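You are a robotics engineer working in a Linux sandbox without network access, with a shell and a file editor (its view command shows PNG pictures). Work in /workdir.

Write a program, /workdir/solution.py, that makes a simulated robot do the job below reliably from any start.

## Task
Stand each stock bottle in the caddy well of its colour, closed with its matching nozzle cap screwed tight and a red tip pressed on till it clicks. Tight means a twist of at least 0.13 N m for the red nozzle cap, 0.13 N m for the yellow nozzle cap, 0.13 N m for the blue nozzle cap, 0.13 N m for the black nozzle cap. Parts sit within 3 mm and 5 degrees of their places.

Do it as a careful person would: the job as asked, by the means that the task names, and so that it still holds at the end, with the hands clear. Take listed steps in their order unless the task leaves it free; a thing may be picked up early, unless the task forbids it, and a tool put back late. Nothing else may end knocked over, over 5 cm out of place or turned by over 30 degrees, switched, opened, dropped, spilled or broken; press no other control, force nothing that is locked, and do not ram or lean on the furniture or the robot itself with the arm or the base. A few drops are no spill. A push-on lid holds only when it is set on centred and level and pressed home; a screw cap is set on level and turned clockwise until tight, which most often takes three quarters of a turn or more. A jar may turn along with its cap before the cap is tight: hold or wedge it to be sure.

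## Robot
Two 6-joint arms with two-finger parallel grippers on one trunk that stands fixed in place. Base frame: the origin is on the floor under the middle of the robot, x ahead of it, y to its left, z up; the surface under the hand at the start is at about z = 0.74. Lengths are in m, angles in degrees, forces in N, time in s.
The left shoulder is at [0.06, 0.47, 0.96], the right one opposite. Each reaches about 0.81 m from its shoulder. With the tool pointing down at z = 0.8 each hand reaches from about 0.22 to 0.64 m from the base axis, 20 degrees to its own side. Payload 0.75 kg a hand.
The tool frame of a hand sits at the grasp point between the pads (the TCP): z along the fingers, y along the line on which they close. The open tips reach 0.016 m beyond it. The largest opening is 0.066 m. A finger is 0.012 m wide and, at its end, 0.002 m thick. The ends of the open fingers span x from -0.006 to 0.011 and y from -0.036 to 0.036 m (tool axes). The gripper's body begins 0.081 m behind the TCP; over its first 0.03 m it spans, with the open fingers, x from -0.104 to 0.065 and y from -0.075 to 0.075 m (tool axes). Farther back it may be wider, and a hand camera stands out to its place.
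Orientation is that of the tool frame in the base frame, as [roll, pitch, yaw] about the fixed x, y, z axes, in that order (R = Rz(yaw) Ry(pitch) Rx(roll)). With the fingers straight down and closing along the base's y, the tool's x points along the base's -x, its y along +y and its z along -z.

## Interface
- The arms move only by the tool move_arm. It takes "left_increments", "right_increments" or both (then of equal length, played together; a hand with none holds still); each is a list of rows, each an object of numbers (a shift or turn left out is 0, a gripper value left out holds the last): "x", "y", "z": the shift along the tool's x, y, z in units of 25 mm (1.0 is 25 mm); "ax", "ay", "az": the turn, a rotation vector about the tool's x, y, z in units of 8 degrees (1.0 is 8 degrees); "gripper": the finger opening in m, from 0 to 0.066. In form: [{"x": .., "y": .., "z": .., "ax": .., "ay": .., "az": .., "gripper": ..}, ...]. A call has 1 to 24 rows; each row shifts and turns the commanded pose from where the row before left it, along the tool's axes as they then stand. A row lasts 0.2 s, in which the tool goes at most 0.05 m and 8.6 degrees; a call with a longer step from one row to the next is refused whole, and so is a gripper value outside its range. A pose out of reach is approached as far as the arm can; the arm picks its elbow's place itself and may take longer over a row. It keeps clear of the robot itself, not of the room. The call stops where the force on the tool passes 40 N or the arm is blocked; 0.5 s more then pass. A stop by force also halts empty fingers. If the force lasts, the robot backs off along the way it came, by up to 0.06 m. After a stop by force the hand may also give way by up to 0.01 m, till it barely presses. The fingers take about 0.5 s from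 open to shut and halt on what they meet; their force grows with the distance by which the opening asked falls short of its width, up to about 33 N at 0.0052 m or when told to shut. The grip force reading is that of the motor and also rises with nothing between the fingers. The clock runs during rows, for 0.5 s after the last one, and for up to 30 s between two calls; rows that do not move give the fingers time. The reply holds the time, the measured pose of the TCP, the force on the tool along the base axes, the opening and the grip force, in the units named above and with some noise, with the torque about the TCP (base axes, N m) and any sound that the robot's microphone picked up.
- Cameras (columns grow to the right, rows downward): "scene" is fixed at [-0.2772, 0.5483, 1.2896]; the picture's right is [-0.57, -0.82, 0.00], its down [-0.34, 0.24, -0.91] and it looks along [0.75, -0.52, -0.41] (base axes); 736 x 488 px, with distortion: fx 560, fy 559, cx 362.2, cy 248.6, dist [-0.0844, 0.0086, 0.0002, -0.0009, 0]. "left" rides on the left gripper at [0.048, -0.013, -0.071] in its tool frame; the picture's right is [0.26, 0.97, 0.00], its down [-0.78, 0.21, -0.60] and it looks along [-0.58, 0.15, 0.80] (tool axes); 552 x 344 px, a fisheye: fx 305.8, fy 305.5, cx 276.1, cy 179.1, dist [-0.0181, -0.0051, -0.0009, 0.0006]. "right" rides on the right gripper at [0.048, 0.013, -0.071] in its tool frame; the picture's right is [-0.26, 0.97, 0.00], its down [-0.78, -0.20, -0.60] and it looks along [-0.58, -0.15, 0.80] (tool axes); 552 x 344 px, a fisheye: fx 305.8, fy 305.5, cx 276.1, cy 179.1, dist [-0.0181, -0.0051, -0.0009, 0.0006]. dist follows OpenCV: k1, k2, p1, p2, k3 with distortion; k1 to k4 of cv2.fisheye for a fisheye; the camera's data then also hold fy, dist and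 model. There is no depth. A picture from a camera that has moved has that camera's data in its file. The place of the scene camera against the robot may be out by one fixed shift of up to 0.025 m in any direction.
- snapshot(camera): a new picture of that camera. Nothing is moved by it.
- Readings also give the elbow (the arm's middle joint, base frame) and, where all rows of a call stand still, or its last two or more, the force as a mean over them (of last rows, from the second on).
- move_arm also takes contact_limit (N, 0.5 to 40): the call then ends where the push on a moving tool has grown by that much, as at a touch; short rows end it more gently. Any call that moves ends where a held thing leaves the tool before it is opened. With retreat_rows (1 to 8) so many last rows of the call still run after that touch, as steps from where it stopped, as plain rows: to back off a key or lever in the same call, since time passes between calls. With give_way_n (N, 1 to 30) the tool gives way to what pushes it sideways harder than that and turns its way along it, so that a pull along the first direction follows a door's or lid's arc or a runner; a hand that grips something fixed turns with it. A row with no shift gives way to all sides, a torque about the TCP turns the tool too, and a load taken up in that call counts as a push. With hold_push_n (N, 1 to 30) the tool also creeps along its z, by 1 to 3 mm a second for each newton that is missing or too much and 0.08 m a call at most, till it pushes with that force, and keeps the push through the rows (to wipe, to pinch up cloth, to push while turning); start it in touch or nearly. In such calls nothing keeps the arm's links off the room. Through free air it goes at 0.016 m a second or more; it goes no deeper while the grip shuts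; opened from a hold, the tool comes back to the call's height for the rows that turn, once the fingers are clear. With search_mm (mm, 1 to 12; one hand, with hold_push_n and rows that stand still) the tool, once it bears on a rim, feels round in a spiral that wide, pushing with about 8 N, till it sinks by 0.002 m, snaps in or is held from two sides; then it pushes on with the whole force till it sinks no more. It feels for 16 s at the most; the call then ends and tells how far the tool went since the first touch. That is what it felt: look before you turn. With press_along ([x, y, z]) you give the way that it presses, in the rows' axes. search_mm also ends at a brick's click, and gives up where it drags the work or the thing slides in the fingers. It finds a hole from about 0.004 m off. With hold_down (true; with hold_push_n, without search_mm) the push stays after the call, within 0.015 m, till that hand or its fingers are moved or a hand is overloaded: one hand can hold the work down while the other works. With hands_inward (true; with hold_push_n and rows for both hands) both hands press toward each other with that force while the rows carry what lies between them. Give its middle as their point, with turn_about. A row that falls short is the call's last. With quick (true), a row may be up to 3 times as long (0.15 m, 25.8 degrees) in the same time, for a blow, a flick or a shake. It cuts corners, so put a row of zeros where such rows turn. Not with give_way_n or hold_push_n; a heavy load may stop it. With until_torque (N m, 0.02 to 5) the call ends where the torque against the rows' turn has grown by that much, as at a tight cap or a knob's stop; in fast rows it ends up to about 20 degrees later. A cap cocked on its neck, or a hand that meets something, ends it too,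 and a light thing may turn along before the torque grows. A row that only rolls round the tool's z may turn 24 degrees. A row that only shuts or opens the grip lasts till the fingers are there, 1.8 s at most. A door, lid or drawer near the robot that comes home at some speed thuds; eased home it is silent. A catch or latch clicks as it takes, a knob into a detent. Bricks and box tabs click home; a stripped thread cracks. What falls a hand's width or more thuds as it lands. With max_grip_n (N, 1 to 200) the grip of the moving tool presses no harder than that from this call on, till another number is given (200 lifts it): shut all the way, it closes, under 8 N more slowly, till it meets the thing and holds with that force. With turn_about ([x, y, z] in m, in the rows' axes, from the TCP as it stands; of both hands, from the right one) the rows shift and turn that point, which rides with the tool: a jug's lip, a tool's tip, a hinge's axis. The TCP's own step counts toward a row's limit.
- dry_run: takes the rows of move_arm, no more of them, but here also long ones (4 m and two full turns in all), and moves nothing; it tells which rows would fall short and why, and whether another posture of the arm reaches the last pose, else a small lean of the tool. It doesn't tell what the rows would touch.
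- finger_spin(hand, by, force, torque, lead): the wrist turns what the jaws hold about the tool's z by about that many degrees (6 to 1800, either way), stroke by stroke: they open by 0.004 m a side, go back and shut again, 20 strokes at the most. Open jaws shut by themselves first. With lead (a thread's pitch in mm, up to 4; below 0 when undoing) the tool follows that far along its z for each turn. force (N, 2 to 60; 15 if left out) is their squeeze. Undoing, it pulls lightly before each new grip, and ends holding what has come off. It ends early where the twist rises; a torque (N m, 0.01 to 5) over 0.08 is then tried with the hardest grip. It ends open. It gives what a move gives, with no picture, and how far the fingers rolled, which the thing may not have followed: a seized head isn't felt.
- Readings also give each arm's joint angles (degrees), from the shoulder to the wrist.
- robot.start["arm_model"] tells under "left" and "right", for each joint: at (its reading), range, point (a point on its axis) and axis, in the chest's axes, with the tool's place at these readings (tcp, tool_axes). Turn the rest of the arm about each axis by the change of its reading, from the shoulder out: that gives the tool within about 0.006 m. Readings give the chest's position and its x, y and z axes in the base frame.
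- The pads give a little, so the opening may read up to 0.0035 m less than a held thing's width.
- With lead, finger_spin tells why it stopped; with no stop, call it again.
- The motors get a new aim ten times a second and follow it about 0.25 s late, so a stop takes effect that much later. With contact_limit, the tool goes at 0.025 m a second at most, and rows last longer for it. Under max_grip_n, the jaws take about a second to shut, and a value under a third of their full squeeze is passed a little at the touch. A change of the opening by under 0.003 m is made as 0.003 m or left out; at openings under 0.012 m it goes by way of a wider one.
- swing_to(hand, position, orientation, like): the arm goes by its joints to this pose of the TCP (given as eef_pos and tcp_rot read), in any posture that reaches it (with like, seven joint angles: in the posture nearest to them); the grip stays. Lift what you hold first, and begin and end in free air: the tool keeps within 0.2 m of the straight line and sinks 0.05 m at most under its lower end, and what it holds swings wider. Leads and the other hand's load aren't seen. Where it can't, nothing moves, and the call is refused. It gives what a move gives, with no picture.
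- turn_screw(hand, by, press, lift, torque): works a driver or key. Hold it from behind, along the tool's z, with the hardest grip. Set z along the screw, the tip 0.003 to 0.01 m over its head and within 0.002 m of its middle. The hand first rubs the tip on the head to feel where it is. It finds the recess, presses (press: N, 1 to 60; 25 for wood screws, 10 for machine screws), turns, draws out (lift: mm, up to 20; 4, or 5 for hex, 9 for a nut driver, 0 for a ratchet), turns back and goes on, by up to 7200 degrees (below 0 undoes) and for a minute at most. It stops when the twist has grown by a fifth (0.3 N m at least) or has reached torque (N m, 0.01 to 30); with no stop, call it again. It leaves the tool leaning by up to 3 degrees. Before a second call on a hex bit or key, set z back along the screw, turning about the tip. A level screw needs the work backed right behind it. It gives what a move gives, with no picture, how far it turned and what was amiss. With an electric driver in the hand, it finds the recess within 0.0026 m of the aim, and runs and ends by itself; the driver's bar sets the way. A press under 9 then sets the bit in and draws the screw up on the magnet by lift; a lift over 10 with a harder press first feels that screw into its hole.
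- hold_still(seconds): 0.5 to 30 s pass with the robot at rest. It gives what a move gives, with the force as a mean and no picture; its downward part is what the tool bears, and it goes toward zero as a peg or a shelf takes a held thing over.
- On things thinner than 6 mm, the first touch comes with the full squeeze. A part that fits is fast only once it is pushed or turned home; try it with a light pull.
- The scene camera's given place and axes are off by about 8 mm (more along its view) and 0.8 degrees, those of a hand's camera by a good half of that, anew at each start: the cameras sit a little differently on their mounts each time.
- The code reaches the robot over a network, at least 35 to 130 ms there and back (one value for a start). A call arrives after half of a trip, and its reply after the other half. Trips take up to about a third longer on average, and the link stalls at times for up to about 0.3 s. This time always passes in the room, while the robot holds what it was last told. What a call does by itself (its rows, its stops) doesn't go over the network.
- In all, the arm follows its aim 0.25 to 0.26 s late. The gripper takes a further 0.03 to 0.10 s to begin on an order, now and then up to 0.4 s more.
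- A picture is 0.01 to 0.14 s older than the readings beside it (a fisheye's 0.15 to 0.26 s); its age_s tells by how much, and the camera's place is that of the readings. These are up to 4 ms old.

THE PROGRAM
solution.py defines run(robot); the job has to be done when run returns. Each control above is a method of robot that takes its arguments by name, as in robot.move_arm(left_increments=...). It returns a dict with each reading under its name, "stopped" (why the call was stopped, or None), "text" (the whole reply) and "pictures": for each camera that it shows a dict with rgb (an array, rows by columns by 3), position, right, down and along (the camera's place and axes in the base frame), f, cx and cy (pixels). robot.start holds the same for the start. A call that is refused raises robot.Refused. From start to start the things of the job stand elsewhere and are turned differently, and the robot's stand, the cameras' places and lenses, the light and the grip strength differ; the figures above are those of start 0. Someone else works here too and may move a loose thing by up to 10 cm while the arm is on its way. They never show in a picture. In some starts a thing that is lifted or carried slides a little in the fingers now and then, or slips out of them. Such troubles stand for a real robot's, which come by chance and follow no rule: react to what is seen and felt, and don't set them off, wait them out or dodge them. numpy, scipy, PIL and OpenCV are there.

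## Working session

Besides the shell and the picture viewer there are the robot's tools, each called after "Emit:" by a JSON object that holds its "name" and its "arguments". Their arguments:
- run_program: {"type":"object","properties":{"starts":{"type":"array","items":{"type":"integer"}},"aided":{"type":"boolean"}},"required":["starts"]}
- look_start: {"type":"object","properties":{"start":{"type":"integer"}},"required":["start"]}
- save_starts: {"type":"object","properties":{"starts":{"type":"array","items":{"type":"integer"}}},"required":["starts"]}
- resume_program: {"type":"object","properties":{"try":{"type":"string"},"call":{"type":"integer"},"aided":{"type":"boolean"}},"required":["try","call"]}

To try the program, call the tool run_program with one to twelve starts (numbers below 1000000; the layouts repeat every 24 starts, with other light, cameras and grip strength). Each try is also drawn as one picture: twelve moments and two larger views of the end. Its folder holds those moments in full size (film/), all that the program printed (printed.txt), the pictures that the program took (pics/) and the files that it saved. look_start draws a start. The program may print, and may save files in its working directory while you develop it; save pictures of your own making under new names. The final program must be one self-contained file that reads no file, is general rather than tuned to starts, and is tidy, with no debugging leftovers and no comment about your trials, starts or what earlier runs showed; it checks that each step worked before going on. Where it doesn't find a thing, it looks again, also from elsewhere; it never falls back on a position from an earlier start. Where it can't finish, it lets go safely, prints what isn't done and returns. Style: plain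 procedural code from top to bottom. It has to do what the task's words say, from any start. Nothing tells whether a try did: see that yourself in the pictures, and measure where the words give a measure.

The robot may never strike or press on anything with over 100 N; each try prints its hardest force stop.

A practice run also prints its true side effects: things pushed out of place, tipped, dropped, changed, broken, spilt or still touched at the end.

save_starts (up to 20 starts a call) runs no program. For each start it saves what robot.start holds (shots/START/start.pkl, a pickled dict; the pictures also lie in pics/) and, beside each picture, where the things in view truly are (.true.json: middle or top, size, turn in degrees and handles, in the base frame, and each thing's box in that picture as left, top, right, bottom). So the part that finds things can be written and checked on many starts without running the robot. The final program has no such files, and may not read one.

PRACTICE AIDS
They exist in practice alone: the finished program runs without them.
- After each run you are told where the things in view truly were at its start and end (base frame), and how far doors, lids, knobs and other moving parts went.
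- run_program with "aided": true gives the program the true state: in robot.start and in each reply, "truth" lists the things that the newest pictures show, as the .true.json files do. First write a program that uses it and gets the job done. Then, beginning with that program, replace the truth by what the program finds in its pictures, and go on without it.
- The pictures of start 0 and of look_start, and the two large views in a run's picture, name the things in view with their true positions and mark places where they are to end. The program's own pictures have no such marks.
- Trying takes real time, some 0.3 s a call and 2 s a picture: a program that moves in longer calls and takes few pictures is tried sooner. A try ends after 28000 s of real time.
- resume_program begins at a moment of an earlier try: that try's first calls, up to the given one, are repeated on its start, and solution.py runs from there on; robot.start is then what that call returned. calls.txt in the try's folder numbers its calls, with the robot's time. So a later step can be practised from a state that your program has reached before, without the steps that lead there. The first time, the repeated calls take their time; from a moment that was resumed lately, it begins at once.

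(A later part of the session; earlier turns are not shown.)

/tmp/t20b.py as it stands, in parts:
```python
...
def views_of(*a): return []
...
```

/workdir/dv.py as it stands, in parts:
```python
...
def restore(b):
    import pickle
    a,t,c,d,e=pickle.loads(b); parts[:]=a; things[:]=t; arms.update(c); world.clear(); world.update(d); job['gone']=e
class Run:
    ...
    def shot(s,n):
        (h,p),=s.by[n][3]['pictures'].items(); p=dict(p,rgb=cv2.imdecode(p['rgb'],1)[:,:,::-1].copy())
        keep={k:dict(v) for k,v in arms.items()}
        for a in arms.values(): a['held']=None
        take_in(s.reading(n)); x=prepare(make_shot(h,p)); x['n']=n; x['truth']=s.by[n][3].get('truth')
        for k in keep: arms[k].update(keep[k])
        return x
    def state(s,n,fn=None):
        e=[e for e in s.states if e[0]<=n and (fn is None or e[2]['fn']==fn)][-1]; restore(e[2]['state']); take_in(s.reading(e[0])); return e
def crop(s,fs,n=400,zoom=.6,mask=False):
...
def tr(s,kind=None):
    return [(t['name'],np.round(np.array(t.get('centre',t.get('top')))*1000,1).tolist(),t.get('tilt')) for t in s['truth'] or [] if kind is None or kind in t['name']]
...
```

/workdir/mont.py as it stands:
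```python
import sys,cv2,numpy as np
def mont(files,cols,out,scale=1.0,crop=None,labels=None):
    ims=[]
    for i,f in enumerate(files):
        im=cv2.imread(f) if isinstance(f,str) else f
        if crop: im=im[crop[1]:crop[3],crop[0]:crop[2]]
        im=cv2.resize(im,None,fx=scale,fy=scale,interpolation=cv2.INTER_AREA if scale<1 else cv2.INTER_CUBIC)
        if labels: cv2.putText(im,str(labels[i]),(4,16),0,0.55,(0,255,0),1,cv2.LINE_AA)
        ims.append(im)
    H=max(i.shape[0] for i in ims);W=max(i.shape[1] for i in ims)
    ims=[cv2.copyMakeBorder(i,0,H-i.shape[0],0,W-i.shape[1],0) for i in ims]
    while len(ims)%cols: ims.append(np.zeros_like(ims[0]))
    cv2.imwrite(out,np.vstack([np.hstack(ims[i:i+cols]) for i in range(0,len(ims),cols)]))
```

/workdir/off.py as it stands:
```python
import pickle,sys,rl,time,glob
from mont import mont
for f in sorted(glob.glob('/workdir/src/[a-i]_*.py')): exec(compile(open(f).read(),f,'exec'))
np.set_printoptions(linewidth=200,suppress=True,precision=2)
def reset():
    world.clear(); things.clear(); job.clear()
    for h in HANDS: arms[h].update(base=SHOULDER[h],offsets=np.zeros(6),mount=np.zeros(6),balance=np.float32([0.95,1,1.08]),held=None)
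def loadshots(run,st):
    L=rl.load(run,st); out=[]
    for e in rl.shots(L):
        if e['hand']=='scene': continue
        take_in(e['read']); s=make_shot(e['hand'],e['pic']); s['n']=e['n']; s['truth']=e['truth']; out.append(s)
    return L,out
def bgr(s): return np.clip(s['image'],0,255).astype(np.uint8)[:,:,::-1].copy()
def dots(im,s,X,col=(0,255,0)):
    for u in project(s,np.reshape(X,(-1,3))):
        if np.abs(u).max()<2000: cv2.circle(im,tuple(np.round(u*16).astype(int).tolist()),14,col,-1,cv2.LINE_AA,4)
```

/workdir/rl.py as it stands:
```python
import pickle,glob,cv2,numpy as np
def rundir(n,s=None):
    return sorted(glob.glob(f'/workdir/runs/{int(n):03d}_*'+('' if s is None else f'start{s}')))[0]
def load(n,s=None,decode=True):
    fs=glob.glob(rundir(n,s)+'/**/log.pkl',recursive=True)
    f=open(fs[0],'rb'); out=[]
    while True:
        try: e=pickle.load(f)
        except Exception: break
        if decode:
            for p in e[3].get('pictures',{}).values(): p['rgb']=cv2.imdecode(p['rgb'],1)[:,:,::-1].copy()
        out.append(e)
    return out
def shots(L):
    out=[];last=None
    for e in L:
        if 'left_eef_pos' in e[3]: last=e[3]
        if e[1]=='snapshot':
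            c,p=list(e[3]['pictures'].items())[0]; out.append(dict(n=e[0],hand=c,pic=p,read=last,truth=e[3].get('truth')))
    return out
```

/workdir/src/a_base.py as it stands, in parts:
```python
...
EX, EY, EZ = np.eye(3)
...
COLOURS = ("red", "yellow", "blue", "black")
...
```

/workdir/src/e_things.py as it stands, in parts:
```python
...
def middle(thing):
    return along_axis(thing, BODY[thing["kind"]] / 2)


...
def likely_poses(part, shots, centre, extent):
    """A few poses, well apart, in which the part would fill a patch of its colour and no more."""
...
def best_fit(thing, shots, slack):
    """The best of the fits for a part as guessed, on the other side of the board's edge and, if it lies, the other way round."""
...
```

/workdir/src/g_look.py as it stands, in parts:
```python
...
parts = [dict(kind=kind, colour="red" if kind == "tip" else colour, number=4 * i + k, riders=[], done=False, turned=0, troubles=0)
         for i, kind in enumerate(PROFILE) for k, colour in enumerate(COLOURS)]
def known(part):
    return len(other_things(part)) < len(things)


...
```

```bash
cd /workdir
for s in 101 97 108 116; do echo == $s; grep -n '!!\|ABSENT\|UNSETTLED' runs/017_start$s/trace.txt; done; grep -n -B32 -A3 -m1 '!!' runs/017_start101/trace.txt
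```

```text
== 101
9:64 154 ....  UNSETTLED [2.3 1.6 1. ] F[-1.7  1.2 -2.3] o65.9  
13:77 173 ....  UNSETTLED [ 2.1  1.2 -0.6] F[ 2.6 -2.3 -4.1] o49.6  
20:91 197 ....  UNSETTLED [-1.9 -2.4 -0.8] F[ 0.  -0.5 -2.8] o54.0  
33:120 247 ...  UNSETTLED [2.6 1.3 1. ] F[0.1 0.7 0.9] o64.7  
67:194 390 ... !! the blue bottle is not where it was
78:280 555 ....  UNSETTLED [-0.9  1.8 -2.1] F[ 4.9 -1.6 -1.2] o65.9  
94:321 622 ...  UNSETTLED [-0.2  1.1  1.9] F[ 2.9  6.4 -0.1] o37.2  
101:330 641 ... !! the red bottle is not where it was
129:447 888 ...  UNSETTLED [ 2.3 -0.2  0.8] F[ 5.9  6.6 -2.8] o22.3  
144:477 943 ...  UNSETTLED [ 0.8 -2.   2.9] F[ 0.8 -0.6 -1.2] o64.5  
178:586 1162 ....  UNSETTLED [-2.5 -0.5 -4.4] F[-6.3 -3.1  1.3] o53.8  
179:590 1167 ....  UNSETTLED [-2.1 -1.4 -0.8] F[-6.3 -3.   1.5] o53.8  
192:612 1210 ... !! the black bottle is not where it was
265:861 1708 ....  UNSETTLED [3.4 0.8 0.4] F[ 4.7 -6.3 -3.5] o50.2  
293:931 1830 ...  UNSETTLED [1.7 1.6 0.9] F[ 3.1  6.2 -0.4] o53.6  
320:981 1921 ... !! the yellow bottle is not where it was
333:1046 2066 ...  UNSETTLED [-0.3 -0.6 -4. ] F[ 4.3  3.7 -1.8] o64.9  
341:1066 2100 ..  UNSETTLED [ 0.2 -0.2 -2.1] F[ 5.7  6.  -3.2] o50.0  
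== 97
18:85 186 ....  UNSETTLED [-0.6 -1.6 -1.3] F[ 5.6  2.4 -2.8] o54.1  
19:89 191 ....  UNSETTLED [1.8 0.  1.1] F[ 4.7  2.5 -2.7] o54.1  
32:117 239 ...  UNSETTLED [ 0.6  0.3 -2.4] F[-0.1 -3.  -3.4] o64.7  
33:121 244 ...  UNSETTLED [-1.9 -0.7 -0.6] F[ 1.1 -3.1 -4.6] o64.7  
42:144 288 ...  UNSETTLED [0.4 0.2 3.1] F[5.  6.2 0. ] o54.1  
69:198 373 ...  UNSETTLED [ 1.8 -2.9 -1.8] F[-3.1 -4.2 -0.6] o65.0  
118:352 651 ...  UNSETTLED [1.5 1.5 2.5] F[4.5 6.2 0.7] o54.5  
135:387 718 ...  UNSETTLED [ 0.7 -2.2  2. ] F[ 0.8  0.  -1.3] o22.1  
152:419 769 .. !! the tip has not clicked
177:517 961 ..  UNSETTLED [-1.8 -1.3 -0.3] F[ 1.8 -2.  -1.2] o11.2  
190:534 982 .. !! the tip has not clicked
222:642 1199 .. !! the tip has not clicked
264:781 1440 ..  UNSETTLED [1.9 0.8 2.5] F[ 1.3 -0.3 -2.8] o11.2  
279:807 1471 .. !! the tip has not clicked
284:811 1483 .... !! there is no way to put the red tip in its place
287:811 1483 ... !! there is no place to put the red tip down
== 108
9:67 156 ....  UNSETTLED [ 0.1  1.6 -1.4] F[ 4.4 -2.6 -2.6] o66.0  
34:128 258 ...  UNSETTLED [1.  1.6 2.2] F[2.4 4.8 0.4] o53.7  
51:162 324 ...  UNSETTLED [-1.2 -2.3 -1. ] F[ 0.2  1.5 -2.3] o22.4  
73:212 403 ..  UNSETTLED [-0.5  1.7  1.7] F[-3.3 -1.1 -2.7] o49.6  
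100:308 586 ....  UNSETTLED [3.  0.4 2.3] F[ 3.9  0.6 -2.6] o53.7  
107:324 614 ...  UNSETTLED [0.2 1.3 2.3] F[-0.6 -1.1  0.5] o37.4  
183:524 982 ....  UNSETTLED [ 0.8 -3.1 -1. ] F[-0.1 -0.2 -1.7] o53.4  
184:528 987 ....  UNSETTLED [1.7 0.2 1.4] F[ 5.   2.3 -2.6] o53.4  
191:544 1016 ...  UNSETTLED [1.4 0.4 2.6] F[ 1.   1.4 -2.4] o37.4  
223:621 1156 ..  UNSETTLED [ 2.4 -1.3  0.8] F[ 0.5  2.  -2.9] o8.2  
226:627 1163 ..  UNSETTLED [-0.9  1.2  1.6] F[-0.4  0.2 -2.4] o8.2  
235:635 1173 .. !! the tip has not clicked
260:725 1353 ..  UNSETTLED [-1.1  0.5  1.7] F[-1.6 -0.5 -2.6] o11.6  
269:742 1381 ...  UNSETTLED [-1.3 -1.   2.7] F[-3.8  4.3  0.7] o64.9  
277:757 1405 ..  UNSETTLED [1.9 1.5 0.9] F[ 7.  -6.4 -2.7] o49.6  
299:829 1547 ....  UNSETTLED [ 0.5 -2.   0.6] F[ 6.7 -5.9 -2.2] o65.6  
303:842 1570 ....  UNSETTLED [1.3 0.3 1.7] F[ 2.7 -2.9 -6.7] o49.6  
325:892 1657 ...  UNSETTLED [0.8 1.8 3. ] F[ 3.2  5.1 -0.3] o53.7  
342:928 1728 ...  UNSETTLED [-4.8 -5.4  1.7] F[ 3.  -5.8 -0.2] o22.1  
351:950 1766 ..  UNSETTLED [ 1.7 -0.9  2.6] F[ 4.2 -4.5 -0.7] o10.9  
354:956 1773 ..  UNSETTLED [ 1.5  1.1 -2.5] F[ 5.7 -4.8 -2.2] o10.9  
== 116
9:69 159 ....  UNSETTLED [-1.4  0.8 -1.8] F[ 2.  -3.4 -2.1] o65.9  
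13:79 172 ....  UNSETTLED [-0.5  1.6 -1.9] F[ 4.4 -7.9 -3.9] o50.3  
35:135 268 ...  UNSETTLED [1.8 0.8 2.6] F[ 3.1  3.2 -0.7] o53.4  
41:149 298 ...  UNSETTLED [1.6 1.  1.8] F[2.8 5.2 0.3] o54.2  
133:393 746 ...  UNSETTLED [ 1.   1.8 -0.3] F[-1.6  3.1  1.4] o21.5  
184:539 1010 ....  UNSETTLED [-2.  -1.5 -0.8] F[ 1.3  1.2 -3. ] o53.8  
200:585 1085 ...  UNSETTLED [1.3 1.  2.1] F[-1.5 -2.8 -0.1] o54.6  
217:621 1155 ...  UNSETTLED [-2.7 -2.7 -1.7] F[ 0.6  3.6 -1.3] o21.8  
232:649 1206 ...  UNSETTLED [ 1.   1.8 -1.7] F[ 2.7 -3.9 -1. ] o64.7  
283:800 1482 ...  UNSETTLED [-2.7 -0.9  1.4] F[ 1.1 -3.1 -4. ] o64.7  
287:806 1493 ... !! the yellow cap does not sit on the neck
303:880 1647 ...  UNSETTLED [1.3 0.7 1.4] F[ 1.1 -0.8  0.1] o65.9  
307:891 1664 ...  UNSETTLED [-0.6  1.   1.6] F[-2.9 -4.6  0. ] o53.8  
338:953 1776 ...  UNSETTLED [-0.5 -0.8 -4.2] F[ 1.5  4.4 -1.2] o65.1  
35-121 249 .. screw_tight blue cap6
36-126 259 ...  fit blue cap [126] d [ 2.4  3.2 -0.2] 0.1 m0.92 a0.89 c0.92
37-133 267 ...  bear (2.5, 5) e [0.6 0.4 0.2] 0.3 F[ 3.5  3.2 10.8] o37.6  
38-134 270 ...  spin 110 turned 110 T 0.08 e [ 0.2 -1.3  0.1] F[ 1.3  0.3 13. ] o37.6  
39-135 273 ...  spin 110 turned 219 T 0.07 e [-1.9 -0.1 -0. ] F[-0.6  0.9 10.4] o37.6  
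40-136 277 ...  spin 96 turned 315 T 0.07 e [-0.9  0.8 -0.1] F[2.6 2.  7.7] o37.6  
41-137 278 ...  bear (0, 0) e [-0.4 -0.3  0.1] 0.4 F[-0.8 -2.3 -7.5] o37.6  
42-146 296 ...  bear (2.5, 5) e [0.4 0.9 0.6] 0.4 F[ 1.1  2.7 10.3] o37.4  
43-147 300 ...  spin 110 turned 424 T 0.13 e [ 0.2 -2.7  0.6] F[-1.2 -5.1 10.7] o37.4  
44-148 301 ...  spin 110 turned 453 T -0.3 e [-1.3 -2.5  0.3] F[0.  0.7 3.4] o37.4 stopped in row 5 (right hand)
45-149 302 ...  spin 6 turned 457 T 0.6 e [-1.2 -2.4  0.2] F[-5.2 -9.   5.2] o37.4  
46-152 305 ...  twist 0.60
47-153 306 ...  bear (0, 0) e [ 0.2 -0.   0.1] 0.2 F[-0.9 -1.5 -0.7] o37.2  
48-153 306 ... let_go right
49-155 310 .. let_go left
50-157 313 . press_tip_on blue bottle2
51-157 313 .. grasp red tip9
52-162 327 ...  fit red tip [162] d [ 2.5 -0.3  0. ] 1.1 m0.92 a0.85 c0.92
53-169 335 ...  shut left [11. 85. 13. 22.] cost 7.6 e [ 1.8 -0.9 -0.5] F[-0.4 -0.9  5.8] o12.0   32.9
54-170 337 .. aim left blue bottle2
55-174 347 ...  grip red tip [174] (array([ 1.4,  0.1, -1.6]), np.float64(3.7))
56-174 347 ... side_shots left
57-179 358 ...  fit blue cap [174, 178] d [-0. -0. -0.] 0.0 m0.94 a0.90 c0.87
58-179 358 ...  line_up held [1.2 0.2 1.7] base [-1.5  0.5  0.3] side [-0.2  1.3  0.9] True [177, 177, 177, 177, 177, 177, 177]
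59-183 364 ..  near e [-0.4 -0.4 -0.3] 0.5 F[ 0.7 -0.8  1.9] o12.0  
60-184 366 ..  bear () e [-0.4 -0.6  2.8] 0.1 F[-1.3  2.4  2.9] o12.0  
61-185 367 ..  bear (3, 6, 6) e [-0.3 -0.2  1.4] 1.3 F[-0.1  1.3 13.3] o12.0  snap
62-186 368 ..  bear (4, 0, 0) e [ 3.5 -0.8  3.7] 1.2 F[ 1.4 -2.7 -3.7] o12.0  
63-186 368 .. let_go left
64-188 372 . stand_in_well blue bottle2
65-188 372 .. grasp blue bottle2
66-194 390 ...  fit blue bottle [194] d [ 0.2 -2.   0. ] 0.0 m0.22 a0.06 c0.00
67:194 390 ... !! the blue bottle is not where it was
68-194 390 . free_hands
69-196 396 . survey
70-252 510 .  caddy [200, 204, 207, 210, 213, 216, 219, 222, 228, 232, 235, 238, 241, 244, 247, 250] [-0.1 -0.   0.1] 0.99
```

```bash
cd /workdir; cat sh.py; cat > /tmp/t.py <<'EOF'
from dv import *
r=Run(17,101)
for n in range(180,197):
    e=r.by[n]; R=e[3]
    if 'left_eef_pos' in R:
        rows=[v for k,v in e[2].items() if 'incr' in k]
        print(n,e[1],[k[0] for k in e[2] if 'incr' in k],len(rows[0]) if rows else '',R['t'],R['left_eef_pos'],R['left_tcp_rot'],R['left_contact_force'],R['left_opening'],R['right_eef_pos'],R.get('heard',''),[ (t['name'][:4],t['centre']) for t in R.get('truth',[]) if 'blue stock' in t['name']])
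EOF
./py /tmp/t.py; ls runs/017_start101/film
```

```text
import rl,sys
from mont import mont
L=rl.load(int(sys.argv[1]),int(sys.argv[2])); S=rl.shots(L)
if len(sys.argv)>3: S=eval('S[%s]'%sys.argv[3])
cols=3 if len(S)<10 else 4 if len(S)<21 else 5
mont([s['pic']['rgb'][:,:,::-1].copy() for s in S],cols,'v/a.png',min(1,3.0/cols),labels=[s['n'] for s in S])
180 move_arm ['l'] 6 361.0 [0.313, -0.0382, 0.9291] [-179.6, -87.2, -91.1] [-2.1, 3.2, 2.0] 0.012 [0.2424, -0.4166, 1.0806]  [('blue', [0.315, -0.048, 0.821])]
181 move_arm ['l'] 1 361.8 [0.313, -0.0383, 0.9241] [-177.6, -87.2, -93.0] [-1.1, 2.8, 2.2] 0.012 [0.2423, -0.417, 1.0805]  [('blue', [0.315, -0.048, 0.821])]
182 move_arm ['l'] 2 362.8 [0.3111, -0.04, 0.924] [-179.4, -87.3, -91.4] [-2.5, 3.0, 1.4] 0.012 [0.2422, -0.4171, 1.0804]  [('blue', [0.315, -0.048, 0.821])]
183 move_arm ['l'] 2 363.8 [0.312, -0.0396, 0.923] [174.3, -87.6, -84.8] [0.7, -0.8, 1.9] 0.012 [0.2421, -0.4171, 1.0803]  [('blue', [0.315, -0.048, 0.821])]
184 move_arm ['l'] 7 365.8 [0.3118, -0.0397, 0.9087] [-177.3, -87.1, -93.3] [-1.3, 2.4, 2.9] 0.012 [0.242, -0.4172, 1.0802]  [('blue', [0.313, -0.048, 0.821])]
185 move_arm ['l'] 3 367.0 [0.312, -0.0392, 0.9072] [-161.7, -86.6, -109.6] [-0.1, 1.3, 13.3] 0.012 [0.2419, -0.4172, 1.0801] snap [('blue', [0.313, -0.048, 0.821])]
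186 move_arm ['l'] 3 368.2 [0.3156, -0.04, 0.9096] [-159.4, -87.3, -110.6] [1.4, -2.7, -3.7] 0.012 [0.2419, -0.4173, 1.08]  [('blue', [0.318, -0.055, 0.823])]
187 move_arm ['l'] 1 370.1 [0.3155, -0.0397, 0.9083] [-160.6, -87.0, -109.5] [-1.1, 1.2, -0.5] 0.0218 [0.2419, -0.4173, 1.0799]  [('blue', [0.318, -0.06, 0.821])]
188 move_arm ['l'] 8 372.4 [0.3123, 0.0035, 0.9077] [-158.7, -87.1, -111.6] [2.0, -2.9, -3.0] 0.0218 [0.2418, -0.4174, 1.0798]  [('blue', [0.318, -0.061, 0.821])]
189 move_arm ['l'] 24 379.5 [0.4622, 0.2942, 1.0323] [135.3, 1.4, 79.5] [0.7, 0.0, -2.0] 0.0218 [0.2415, -0.4175, 1.0796]  [('blue', [0.318, -0.061, 0.821])]
190 move_arm ['l'] 17 383.5 [0.2362, 0.4271, 1.0805] [177.2, -1.6, -179.3] [-0.5, 0.8, -2.3] 0.0218 [0.2414, -0.4176, 1.0795]  [('blue', [0.318, -0.061, 0.821])]
191 move_arm ['r'] 1 384.3 [0.2361, 0.4271, 1.0806] [177.2, -1.6, -179.3] [-0.3, 0.1, -2.4] 0.0218 [0.2414, -0.4176, 1.0795]  [('blue', [0.318, -0.061, 0.821])]
192 move_arm ['r'] 17 388.4 [0.2365, 0.4271, 1.0813] [177.3, -1.5, -179.2] [0.8, -0.2, -1.0] 0.0218 [0.3049, -0.053, 0.9219]  [('blue', [0.318, -0.061, 0.821])]
193 hold_still []  389.5 [0.2365, 0.4271, 1.0814] [177.3, -1.4, -179.2] [-0.3, -0.5, -1.1] 0.0218 [0.3047, -0.0532, 0.921]  [('blue', [0.318, -0.061, 0.821])]
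195 move_arm ['r'] 8 391.9 [0.2366, 0.4272, 1.0818] [177.3, -1.4, -179.2] [0.8, 0.2, -2.3] 0.0218 [0.3049, -0.0536, 1.0096]  [('blue', [0.318, -0.061, 0.821])]
196 move_arm ['r'] 15 395.6 [0.2367, 0.4271, 1.0823] [177.3, -1.3, -179.2] [-0.4, 0.0, -0.3] 0.0218 [0.2421, -0.4171, 1.08]  [('blue', [0.318, -0.061, 0.821])]
00_0s.png
01_49s.png
02_99s.png
03_195s.png
04_307s.png
05_481s.png
06_783s.png
07_966s.png
08_1195s.png
09_1476s.png
10_1820s.png
11_2230s.png
```

View /workdir/runs/017_start101/film.png

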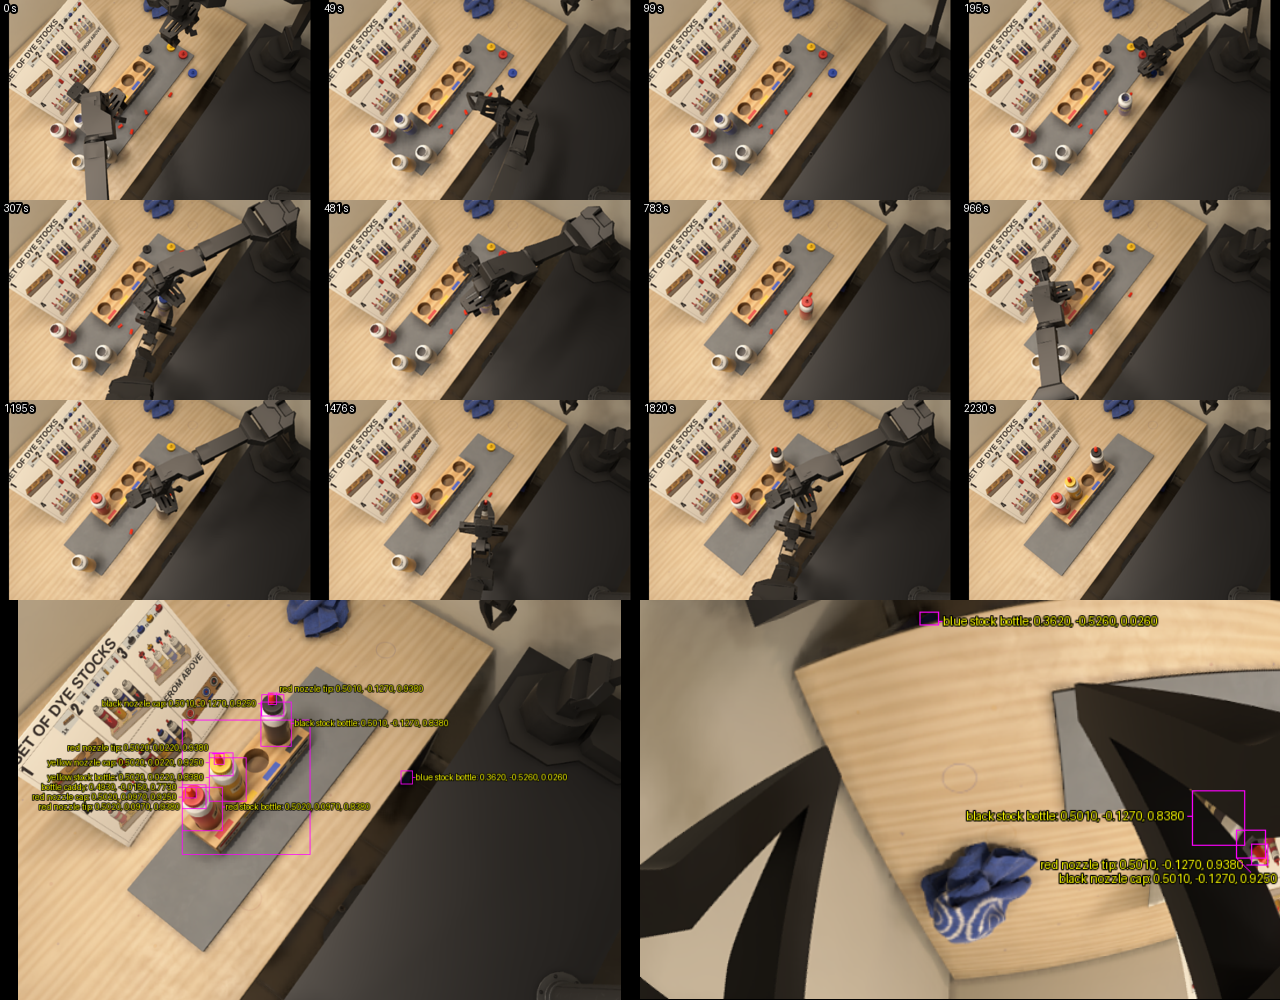

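```bash
cd /workdir; cat > lg.py <<'EOF'
# lg.py RUN START FROM TO PATTERN : calls with truth of things matching
from dv import *
r=Run(int(sys.argv[1]),int(sys.argv[2])); pat=sys.argv[5:] 
for n in range(int(sys.argv[3]),int(sys.argv[4])+1):
    if n not in r.by: break
    e=r.by[n]; R=e[3]
    if 'left_eef_pos' in R:
        k=[k for k in e[2] if 'incr' in k]; h=k[0].split('_')[0] if k else None
        T=[(np.round(np.array(t['centre'])*1000).astype(int).tolist(),t.get('tilt','')) for t in R.get('truth') or [] if any(p in t['name'] for p in pat)]
        print(n,e[1][:4],*( [h[0],len(e[2][k[0]]),np.round(np.array(R[h+'_eef_pos'])*1000,1),R[h+'_contact_force'],R[h+'_opening']] if h else []),R['t'],R.get('heard',''),(R['stopped'] or '')[:40],*T)
EOF
./py lg.py 17 101 194 232 'blue stock' | cut -c1-170; ./py - <<'EOF'
from dv import *
r=Run(17,101); print(r.by[194][3]['truth'][:3])
EOF
```

```text
195 move r 8 [ 304.9  -53.6 1009.6] [-0.6, -0.2, -2.6] 0.0659 391.9   ([318, -61, 821], 0)
196 move r 15 [ 242.1 -417.1 1080. ] [1.5, 0.9, 1.9] 0.0659 395.6   ([318, -61, 821], 0)
197 move l 1 [ 236.6  426.6 1082.4] [0.1, 0.3, -1.3] 0.0659 396.6   ([318, -61, 821], 0)
198 move l 12 [ 223.9  167.9 1010.5] [0.4, 4.1, -2.1] 0.0659 399.6   ([318, -61, 821], 0)
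199 hold 400.7   ([318, -61, 821], 0)
201 move l 24 [ 464.4  374.7 1023.5] [3.8, -1.2, 1.1] 0.0659 406.3   ([318, -61, 821], 0)
202 move l 4 [ 482.9  427.2 1033.5] [3.1, -0.1, 1.4] 0.0659 407.7   ([318, -61, 821], 0)
203 hold 408.8   ([318, -61, 821], 0)
205 move l 15 [ 509.5   48.9 1005.3] [-5.0, 5.7, -1.5] 0.0659 412.6   ([318, -61, 821], 0)
206 hold 413.7   ([318, -61, 821], 0)
208 move l 15 [ 552.1  339.8 1092.3] [7.2, 0.0, 2.1] 0.0659 417.5   ([318, -61, 821], 0)
209 hold 418.6   ([318, -61, 821], 0)
211 move l 23 [ 280.7    9.4 1029.9] [-2.9, 6.2, -3.2] 0.0659 424.2   ([318, -61, 821], 0)
212 hold 425.3   ([318, -61, 821], 0)
214 move l 17 [ 380.2  430.1 1020.5] [4.2, 1.0, -1.0] 0.0659 429.5   ([318, -61, 821], 0)
215 hold 430.6   ([318, -61, 821], 0)
217 move l 24 [ 453.7  388.1 1030.7] [-5.5, 2.0, -1.3] 0.0659 436.2   ([318, -61, 821], 0)
218 hold 437.3   ([318, -61, 821], 0)
220 move l 23 [ 322.3    5.1 1013.9] [-0.2, 1.2, 1.0] 0.0659 442.7   ([318, -61, 821], 0)
221 hold 443.8   ([318, -61, 821], 0)
223 move l 24 [ 339.9  354.1 1073.5] [2.7, -3.0, 1.4] 0.0659 449.4   ([318, -61, 821], 0)
224 move l 13 [ 235.4  427.8 1080. ] [2.3, -1.4, 1.2] 0.0659 452.6   ([318, -61, 821], 0)
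225 move r 1 [ 240.  -418.6 1078.2] [1.1, 0.3, -0.1] 0.0659 453.5   ([318, -61, 821], 0)
226 move r 12 [ 218.  -153.1 1012.6] [-0.5, -3.5, -2.0] 0.0659 456.5   ([318, -61, 821], 0)
227 hold 457.6   ([318, -61, 821], 0)
229 move r 24 [ 476.4 -365.9 1031.4] [4.2, 0.6, 1.6] 0.0659 463.2   ([318, -61, 821], 0)
230 move r 4 [ 493.4 -421.5 1039.1] [4.0, -0.7, 0.4] 0.0659 464.7   ([318, -61, 821], 0)
231 hold 465.8   ([318, -61, 821], 0)
[{'name': 'bottle caddy', 'centre': [0.493, -0.015, 0.773], 'size': [0.304, 0.088, 0.048], 'yaw': -90.0, 'tilt': 0, 'foot_top_z': [0.749, 0.797]}, {'name': 'red stock bottle', 'centre': [0.549, 0.265, 0.83], 'size': [0.051, 0.051, 0.162], 'yaw': -10.0, 'tilt': 0, 'foot_top_z': [0.749, 0.91]}, {'name': 'yellow stock bottle', 'centre': [0.415, 0.301, 0.83], 'size': [0.051, 0.051, 0.162], 'yaw': 61.0, 'tilt': 0, 'foot_top_z': [0.749, 0.91]}]
```

```bash
cd /workdir; ./py lg.py 17 101 232 345 'blue stock' 'blue nozzle' | cut -c1-170 | awk '{k=$0; sub(/.*   /,"",k); if(k!=p) print prev "\n" $0; p=k; prev=$0}' | head -20; sed -n 70,103p runs/017_start101/trace.txt
```

```text
233 move r 15 [ 503.5  -30.1 1012. ] [-4.8, -6.2, -2.3] 0.0659 469.7   ([318, -61, 821], 0) ([318, -61, 908], 0)
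286 move l 8 [549.1 266.2 921. ] [1.4, 0.2, -5.0] 0.0496 563.6   ([318, -61, 821], 0) ([318, -61, 908], 0)
287 move l 24 [315.3 -41.9 903.3] [1.1, -0.6, -0.2] 0.0496 569.1 thud  ([148, -113, 255], 137) ([205, -93, 191], 137)
287 move l 24 [315.3 -41.9 903.3] [1.1, -0.6, -0.2] 0.0496 569.1 thud  ([148, -113, 255], 137) ([205, -93, 191], 137)
288 hold 570.2 thud, thud  ([327, -481, 26], 90) ([400, -433, 26], 90)
288 hold 570.2 thud, thud  ([327, -481, 26], 90) ([400, -433, 26], 90)
290 move l 2 [314.6 -41.9 882.3] [-0.8, -1.1, -0.9] 0.0496 571.4   ([362, -526, 26], 90) ([447, -505, 26], 90)
252 510 .  caddy [200, 204, 207, 210, 213, 216, 219, 222, 228, 232, 235, 238, 241, 244, 247, 250] [-0.1 -0.   0.1] 0.99
252 510 . take_stock
252 510 .  stock missing ['blue bottle', 'blue cap', 'red tip']
252 510 . seek blue bottle2
273 542 . close_bottle red bottle0
273 542 .. bring_to_station red bottle0
273 542 ... grasp red bottle0
277 552 ....  fit red bottle [277] d [ 0.5  1.1 -0. ] 0.1 m0.90 a0.72 c0.49
280 555 ....  UNSETTLED [-0.9  1.8 -2.1] F[ 4.9 -1.6 -1.2] o65.9  
285 561 ....  shut left [130. -20.   6.  65.] cost 0.3 e [-0.4  1.8 -0.8] F[-0.6  0.5  2.2] o49.6   32.7
286 564 ... set_down left
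289 570 ....  grip red bottle [289] (array([ 0.3, -0.1, -0.3]), np.float64(0.7))
291 572 ....  near e [-0.2 -0.   0. ] 0.6 F[-0.4 -0.1 -0.9] o49.6  
292 574 ....  bear (0.5, 1.5, 1.5) e [ 1.5 -0.9 -0.2] 0.7 F[ 1.7 -1.9  6.4] o49.6  
292 574 .... let_go left
294 577 .. set_cap_on red bottle0 red cap4
294 577 ... grasp red cap4
299 588 ....  fit red cap [299] d [0.  0.3 0. ] 0.0 m0.88 a0.77 c0.93
307 598 ....  shut right [ 8.  0. 10. 54.] cost 1.3 e [1.5 1.6 1.5] F[-1.7 -1.5 -1. ] o37.2   32.3
308 600 ... aim right red bottle0
311 606 ....  grip red cap [311] (array([-1.4, -0. , -3.5]), np.float64(1.3))
311 606 .... side_shots right
316 616 ....  fit red bottle [311, 315] d [-0.  0.  0.] 0.0 m0.93 a0.54 c0.23
316 616 ....  line_up held [0.7 0.5 2. ] base [ 1.1 -2.5  1.2] side [-1.7  0.2  1.8] True [136, 136, 137, 135, 136, 137, 136]
321 622 ...  UNSETTLED [-0.2  1.1  1.9] F[ 2.9  6.4 -0.1] o37.2  
321 622 ...  near e [-0.2  1.1  1.9] 0.2 F[ 2.9  6.4 -0.1] o37.2  
322 625 ...  bear (2, 5, 5) e [0.2 0.3 1.6] 0.7 F[ 1.   2.3 10.5] o37.2  
323 626 ...  bear (2, 0) e [0.2 0.2 2.1] 0.5 F[-2.  -3.4 -4.6] o37.2  
323 626 ... let_go right
325 629 .. grasp red bottle0
330 641 ...  fit red bottle [330] d [-2.2  0.8 -0. ] 0.0 m0.16 a0.07 c0.40
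330 641 ... !! the red bottle is not where it was
330 641 . free_hands
332 649 . survey
```

```bash
cd /workdir; cat > /tmp/t.py <<'EOF'
from dv import *
r=Run(17,101); r.state(252,'take_stock')
S=[r.shot(n) for n in [200, 204, 207, 210, 213, 216, 219, 222, 228, 232, 235, 238, 241, 244, 247, 250]]
b=parts[2]; print(known(b),b['p'],b['riders'] and 1)
t=dict(b,p=np.array([.318,-.061,.74]),axis=EZ)
f=best_fit(t,S,.004); print({k:v for k,v in f.items() if k!='riders'})
for pose in likely_poses(b,S,(0.48,0),(0.3,0.56)):
    g=best_fit(pose,S,.015); print(middle(pose)*1000,pose['axis'],middle(g)*1000,'%.2f %.2f %.0f'%(g['agreement'],g['contrast'],g['evidence']))
V=views_of(f,S); ims=[crop(s,f,300,.7,True) for s,_ in V]
for n,k in ((330,0),(612,3),(981,1)):
    e=[e for e in r.fits if e[0]==n][-1]; restore(e[2]['state']); s=r.shot(n); f=dict(e[2]['after'],riders=[]); print(n,f['p'],tr(s,COLOURS[k]+' stock'),f['shown']); ims.append(crop(s,f,300,.55,True))
mont(ims,4,'v/a.png',1)
EOF
./py /tmp/t.py
```

```text
False [ 0.32 -0.05  0.74] 1
{'kind': 'bottle', 'colour': 'blue', 'number': 2, 'done': False, 'turned': 0, 'troubles': 1, 'p': array([ 0.32, -0.06,  0.74]), 'axis': array([0., 0., 1.]), 'agreement': np.float64(0.5622631478479603), 'contrast': np.float64(0.1756887924976838), 'evidence': np.float64(145.17262779769467), 'match': np.float64(0.8748564867967853), 'shown': np.int64(866)}
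[ 591.48 -457.13  799.  ] [0. 0. 1.] [ 603.86 -456.91  799.  ] 0.30 0.27 -8
[ 591.48 -479.99  799.  ] [0. 0. 1.] [ 595.79 -485.67  799.  ] 0.39 0.40 60
[ 614.34 -468.56  799.  ] [0. 0. 1.] [ 604.71 -455.92  799.  ] 0.30 0.27 -6
[ 602.91 -434.27  799.  ] [0. 0. 1.] [ 610.97 -436.3   799.  ] 0.31 0.29 -6
[ 625.77 -434.27  799.  ] [0. 0. 1.] [ 622.27 -430.19  799.  ] 0.35 0.38 39
[ 614.34 -502.85  799.  ] [0. 0. 1.] [ 597.63 -493.85  799.  ] 0.36 0.39 47
[ 602.91 -457.13  794.98] [-0.   -0.77  0.64] [ 606.22 -459.71  793.15] 0.38 0.40 60
[ 625.77 -502.85  794.98] [0.77 0.   0.64] [ 613.95 -492.14  792.37] 0.36 0.28 31
[ 648.63 -434.27  794.98] [ 0.71 -0.29  0.64] [ 644.6  -439.06  790.97] 0.37 0.45 70
[ 602.91 -457.13  765.3 ] [0.38 0.92 0.  ] [ 597.76 -463.23  765.3 ] 0.33 0.43 54
[ 648.63 -434.27  765.3 ] [-0.92  0.38  0.  ] [ 642.   -432.06  765.3 ] 0.32 0.37 -3
[ 614.34 -514.28  765.3 ] [-0.71  0.71  0.  ] [ 617.03 -512.77  765.3 ] 0.40 0.46 83
330 [ 0.31 -0.05  0.74] [('red stock bottle', [300.0, -39.0, 821.0], 0)] 109
612 [ 0.31 -0.04  0.74] [('black stock bottle', [299.0, -24.0, 821.0], 0)] 105
981 [ 0.32 -0.03  0.74] [('yellow stock bottle', [314.0, -35.0, 821.0], 0)] 59
```

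View /workdir/v/a.png

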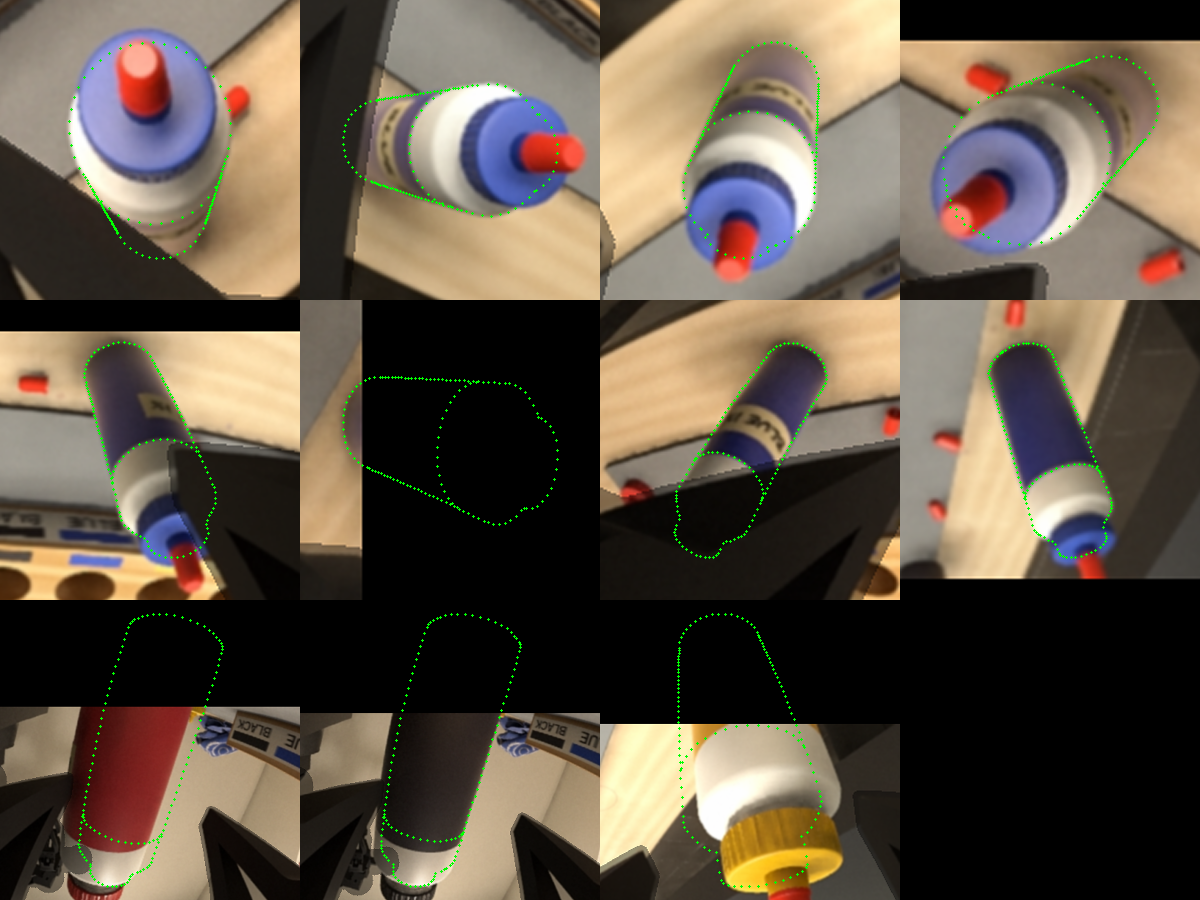

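```bash
cd /workdir; ./py lg.py 17 101 316 329 'red stock' 'red nozzle cap' | cut -c1-170; sed -n 128,153p runs/017_start97/trace.txt; grep -n -B14 '!! the tip' runs/017_start108/trace.txt;  grep -n -B14 '!! the yellow' runs/017_start116/trace.txt
```

```text
316 move l 17 [ 234.4  424.2 1077.1] [2.5, -1.6, 2.3] 0.0647 616.2   ([314, -49, 821], 0) ([313, -47, 939], 1)
317 move r 1 [315.9 -43.1 929.2] [3.5, 6.4, 0.2] 0.0372 618.2   ([314, -49, 821], 0) ([315, -49, 929], 1)
318 move r 2 [315.3 -43.6 920.8] [0.2, -0.9, 0.5] 0.0372 619.2   ([314, -49, 821], 0) ([315, -49, 921], 2)
319 move r 2 [314.4 -44.3 919.1] [-3.2, -5.6, -1.7] 0.0372 620.2   ([314, -49, 821], 0) ([313, -50, 919], 1)
320 move r 2 [313.6 -43.3 921. ] [0.3, 1.0, -2.6] 0.0372 621.2   ([314, -49, 821], 0) ([313, -49, 921], 1)
321 move r 2 [314.1 -42.6 923.1] [2.9, 6.4, -0.1] 0.0372 622.2   ([314, -49, 821], 0) ([313, -48, 923], 2)
322 move r 10 [314.5 -43.4 913.3] [1.0, 2.3, 10.5] 0.0372 624.9   ([313, -48, 821], 1) ([314, -49, 914], 1)
323 move r 2 [314.5 -43.5 913.8] [-2.0, -3.4, -4.6] 0.0372 625.9   ([313, -48, 822], 1) ([314, -49, 914], 1)
324 move r 1 [315.2 -43.6 914.9] [-1.1, -1.1, -2.0] 0.0542 626.9   ([304, -41, 822], 3) ([309, -44, 914], 3)
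325 move r 8 [315.2 -45.9 959.2] [0.0, -0.4, -2.6] 0.0542 629.1   ([300, -39, 821], 0) ([300, -39, 913], 0)
326 move r 16 [ 241.9 -416.5 1080.7] [2.1, 1.5, 2.3] 0.0542 633.0   ([300, -39, 821], 0) ([300, -39, 913], 0)
327 move l 1 [ 233.   425.1 1076.2] [0.1, -0.7, 0.9] 0.0647 633.8   ([300, -39, 821], 0) ([300, -39, 913], 0)
328 move l 23 [300.8  -4.3 827.9] [-1.4, 2.1, 3.2] 0.0647 639.6   ([300, -39, 821], 0) ([300, -39, 913], 0)
329 hold 640.6   ([300, -39, 821], 0) ([300, -39, 913], 0)
373 691 ...  twist 0.54
374 692 ...  bear (0, 0) e [0.3 0.2 0. ] 0.3 F[-4.7 -6.9  1.2] o37.6  
374 692 ... let_go right
376 695 .. let_go left
378 698 . press_tip_on blue bottle2
378 698 .. grasp red tip10
384 714 ...  fit red tip [384] d [ 1.8 -2.6  0. ] 0.6 m0.84 a0.75 c0.92
387 718 ...  UNSETTLED [ 0.7 -2.2  2. ] F[ 0.8  0.  -1.3] o22.1  
392 723 ...  shut left [ 11. -85.  12.  22.] cost 9.9 e [-3.1 -5.5 -1.6] F[-0.6 -6.4  0.2] o8.3   31.3
393 725 .. aim left blue bottle2
397 736 ...  grip red tip [397] (array([-5.1,  1.1, -2.2]), np.float64(4.4))
397 736 ... side_shots left
402 748 ...  fit blue cap [397, 401] d [-0.  0.  0.] 0.0 m0.86 a0.82 c0.72
402 748 ...  line_up held [0.8 0.7 1.8] base [-1.4  2.3  0.6] side [ 1.   2.  -0.4] True [126, 126, 127, 126, 125, 126, 124]
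405 753 ..  near e [-0.2 -0.1  0.2] 0.2 F[ 0.8 -0.9  2.8] o8.3  
406 755 ..  bear () e [-0.4 -1.8 14. ] 1.7 F[-1.   2.8  7.2] o8.3  
411 759 ..  near e [-0.3 -0.5  1.5] 0.6 F[-0.2  0.8 -1.5] o8.3  
412 761 ..  bear () e [0.9 0.2 5.8] 0.6 F[-0.5 -0.2  2.3] o8.3  
413 762 ..  bear (3, 6, 6) e [0.8 0.8 0.3] 0.7 F[-0.3  0.7  8.8] o8.3  
414 763 ..  bear (8, 11, 11) e [0.7 1.3 0.2] 1.3 F[ 0.8  0.9 15.4] o8.3  
415 765 ..  bear (13, 16, 16) e [0.6 1.  0.1] 1.3 F[-0.3 -0.2 21.3] o8.3  
416 766 ..  bear (19, 22, 22) e [0.9 0.9 0.1] 1.8 F[ 0.8 -0.3 28.4] o8.3  
417 767 ..  bear (25, 28, 28) e [0.7 0.7 0.1] 2.1 F[ 0.7 -0.3 35.4] o8.3  
418 768 ..  bear (4, 0, 0) e [ 1.3 -0.5  9.5] 1.0 F[-0.8  1.6 -0.6] o8.3  
419 769 .. !! the tip has not clicked
419 769 . free_hands
221-616 1151 ...  fit red cap [611, 615] d [-0. -0. -0.] 0.0 m0.85 a0.80 c0.84
222-616 1151 ...  line_up held [ 0.8 -0.2  0.2] base [-2.   1.1 -0.1] side [-0.6 -1.4 -1.4] True [152, 153, 151, 152, 151, 151, 152]
223-621 1156 ..  UNSETTLED [ 2.4 -1.3  0.8] F[ 0.5  2.  -2.9] o8.2  
224-621 1156 ..  near e [ 2.4 -1.3  0.8] 0.5 F[ 0.5  2.  -2.9] o8.2  
225-622 1158 ..  bear () e [-0.4  1.4 10.8] 1.2 F[-1.5 -2.7  5.6] o8.2  
226-627 1163 ..  UNSETTLED [-0.9  1.2  1.6] F[-0.4  0.2 -2.4] o8.2  
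227-627 1163 ..  near e [-0.9  1.2  1.6] 0.4 F[-0.4  0.2 -2.4] o8.2  
228-628 1165 ..  bear () e [0.4 0.3 7.2] 0.8 F[-2.7 -2.6  4.5] o8.2  
229-629 1166 ..  bear (3, 6, 6) e [1.6 1.3 5.3] 0.6 F[ 0.  -1.1 12.1] o8.2  
230-630 1167 ..  bear (8, 11, 11) e [1.7 1.7 4.9] 0.3 F[-1.8 -2.  19.3] o8.2  
231-631 1168 ..  bear (13, 16, 16) e [1.9 1.6 3.8] 0.2 F[-2.6 -4.2 26.1] o8.2  
232-632 1170 ..  bear (19, 22, 22) e [2.7 1.9 0.4] 1.3 F[-2.1 -4.6 31. ] o8.8  
233-633 1171 ..  bear (25, 28, 28) e [ 3.4  2.  -2.4] 2.2 F[-4.  -5.5 38.4] o9.2  
234-634 1172 ..  bear (4, 0, 0) e [ 3.8 -0.9  4.7] 0.7 F[-0.2 -0.7 -1.4] o8.8  
235:635 1173 .. !! the tip has not clicked
273-772 1438 .... side_shots right
274-777 1448 ....  fit yellow bottle [772, 776] d [ 0. -0.  0.] 0.0 m0.95 a0.56 c0.21
275-777 1448 ....  line_up held [0.8 0.3 1.9] base [-3.5 -0.7  1.1] side [-2.7  1.2  2. ] True [143, 142, 140, 139, 140, 139, 139]
276-782 1454 ...  near e [0.3 0.7 1.2] 0.6 F[ 2.3  2.6 -0.6] o37.1  
277-783 1457 ...  bear (2, 5, 5) e [ 0.3 -0.9  1.9] 0.3 F[ 1.8  1.2 14.4] o37.1  
278-784 1458 ...  bear (2, 0) e [ 1. -0.  4.] 0.4 F[-2.3 -2.7 -4.2] o37.1  
279-784 1458 ... let_go right
280-786 1461 .. grasp yellow bottle1
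281-791 1472 ...  fit yellow bottle [791] d [-9.  10.  -0.1] 0.1 m0.83 a0.73 c0.80
282-795 1475 ...  fit yellow bottle [795] d [-0.5  1.2 -0.1] 0.0 m0.90 a0.79 c0.79
283-800 1482 ...  UNSETTLED [-2.7 -0.9  1.4] F[ 1.1 -3.1 -4. ] o64.7  
284-801 1483 ...  shut left [ 90. -85.   4.  65.] cost 0.5 e [-2.5  0.9  2.2] F[ 1.1 -2.5 -0.1] o49.5   33.6
285-801 1483 .. screw_tight yellow cap5
286-806 1493 ...  fit yellow cap [806] d [-0.   1.8 -0. ] 0.0 m0.22 a0.14 c0.20
287:806 1493 ... !! the yellow cap does not sit on the neck
```

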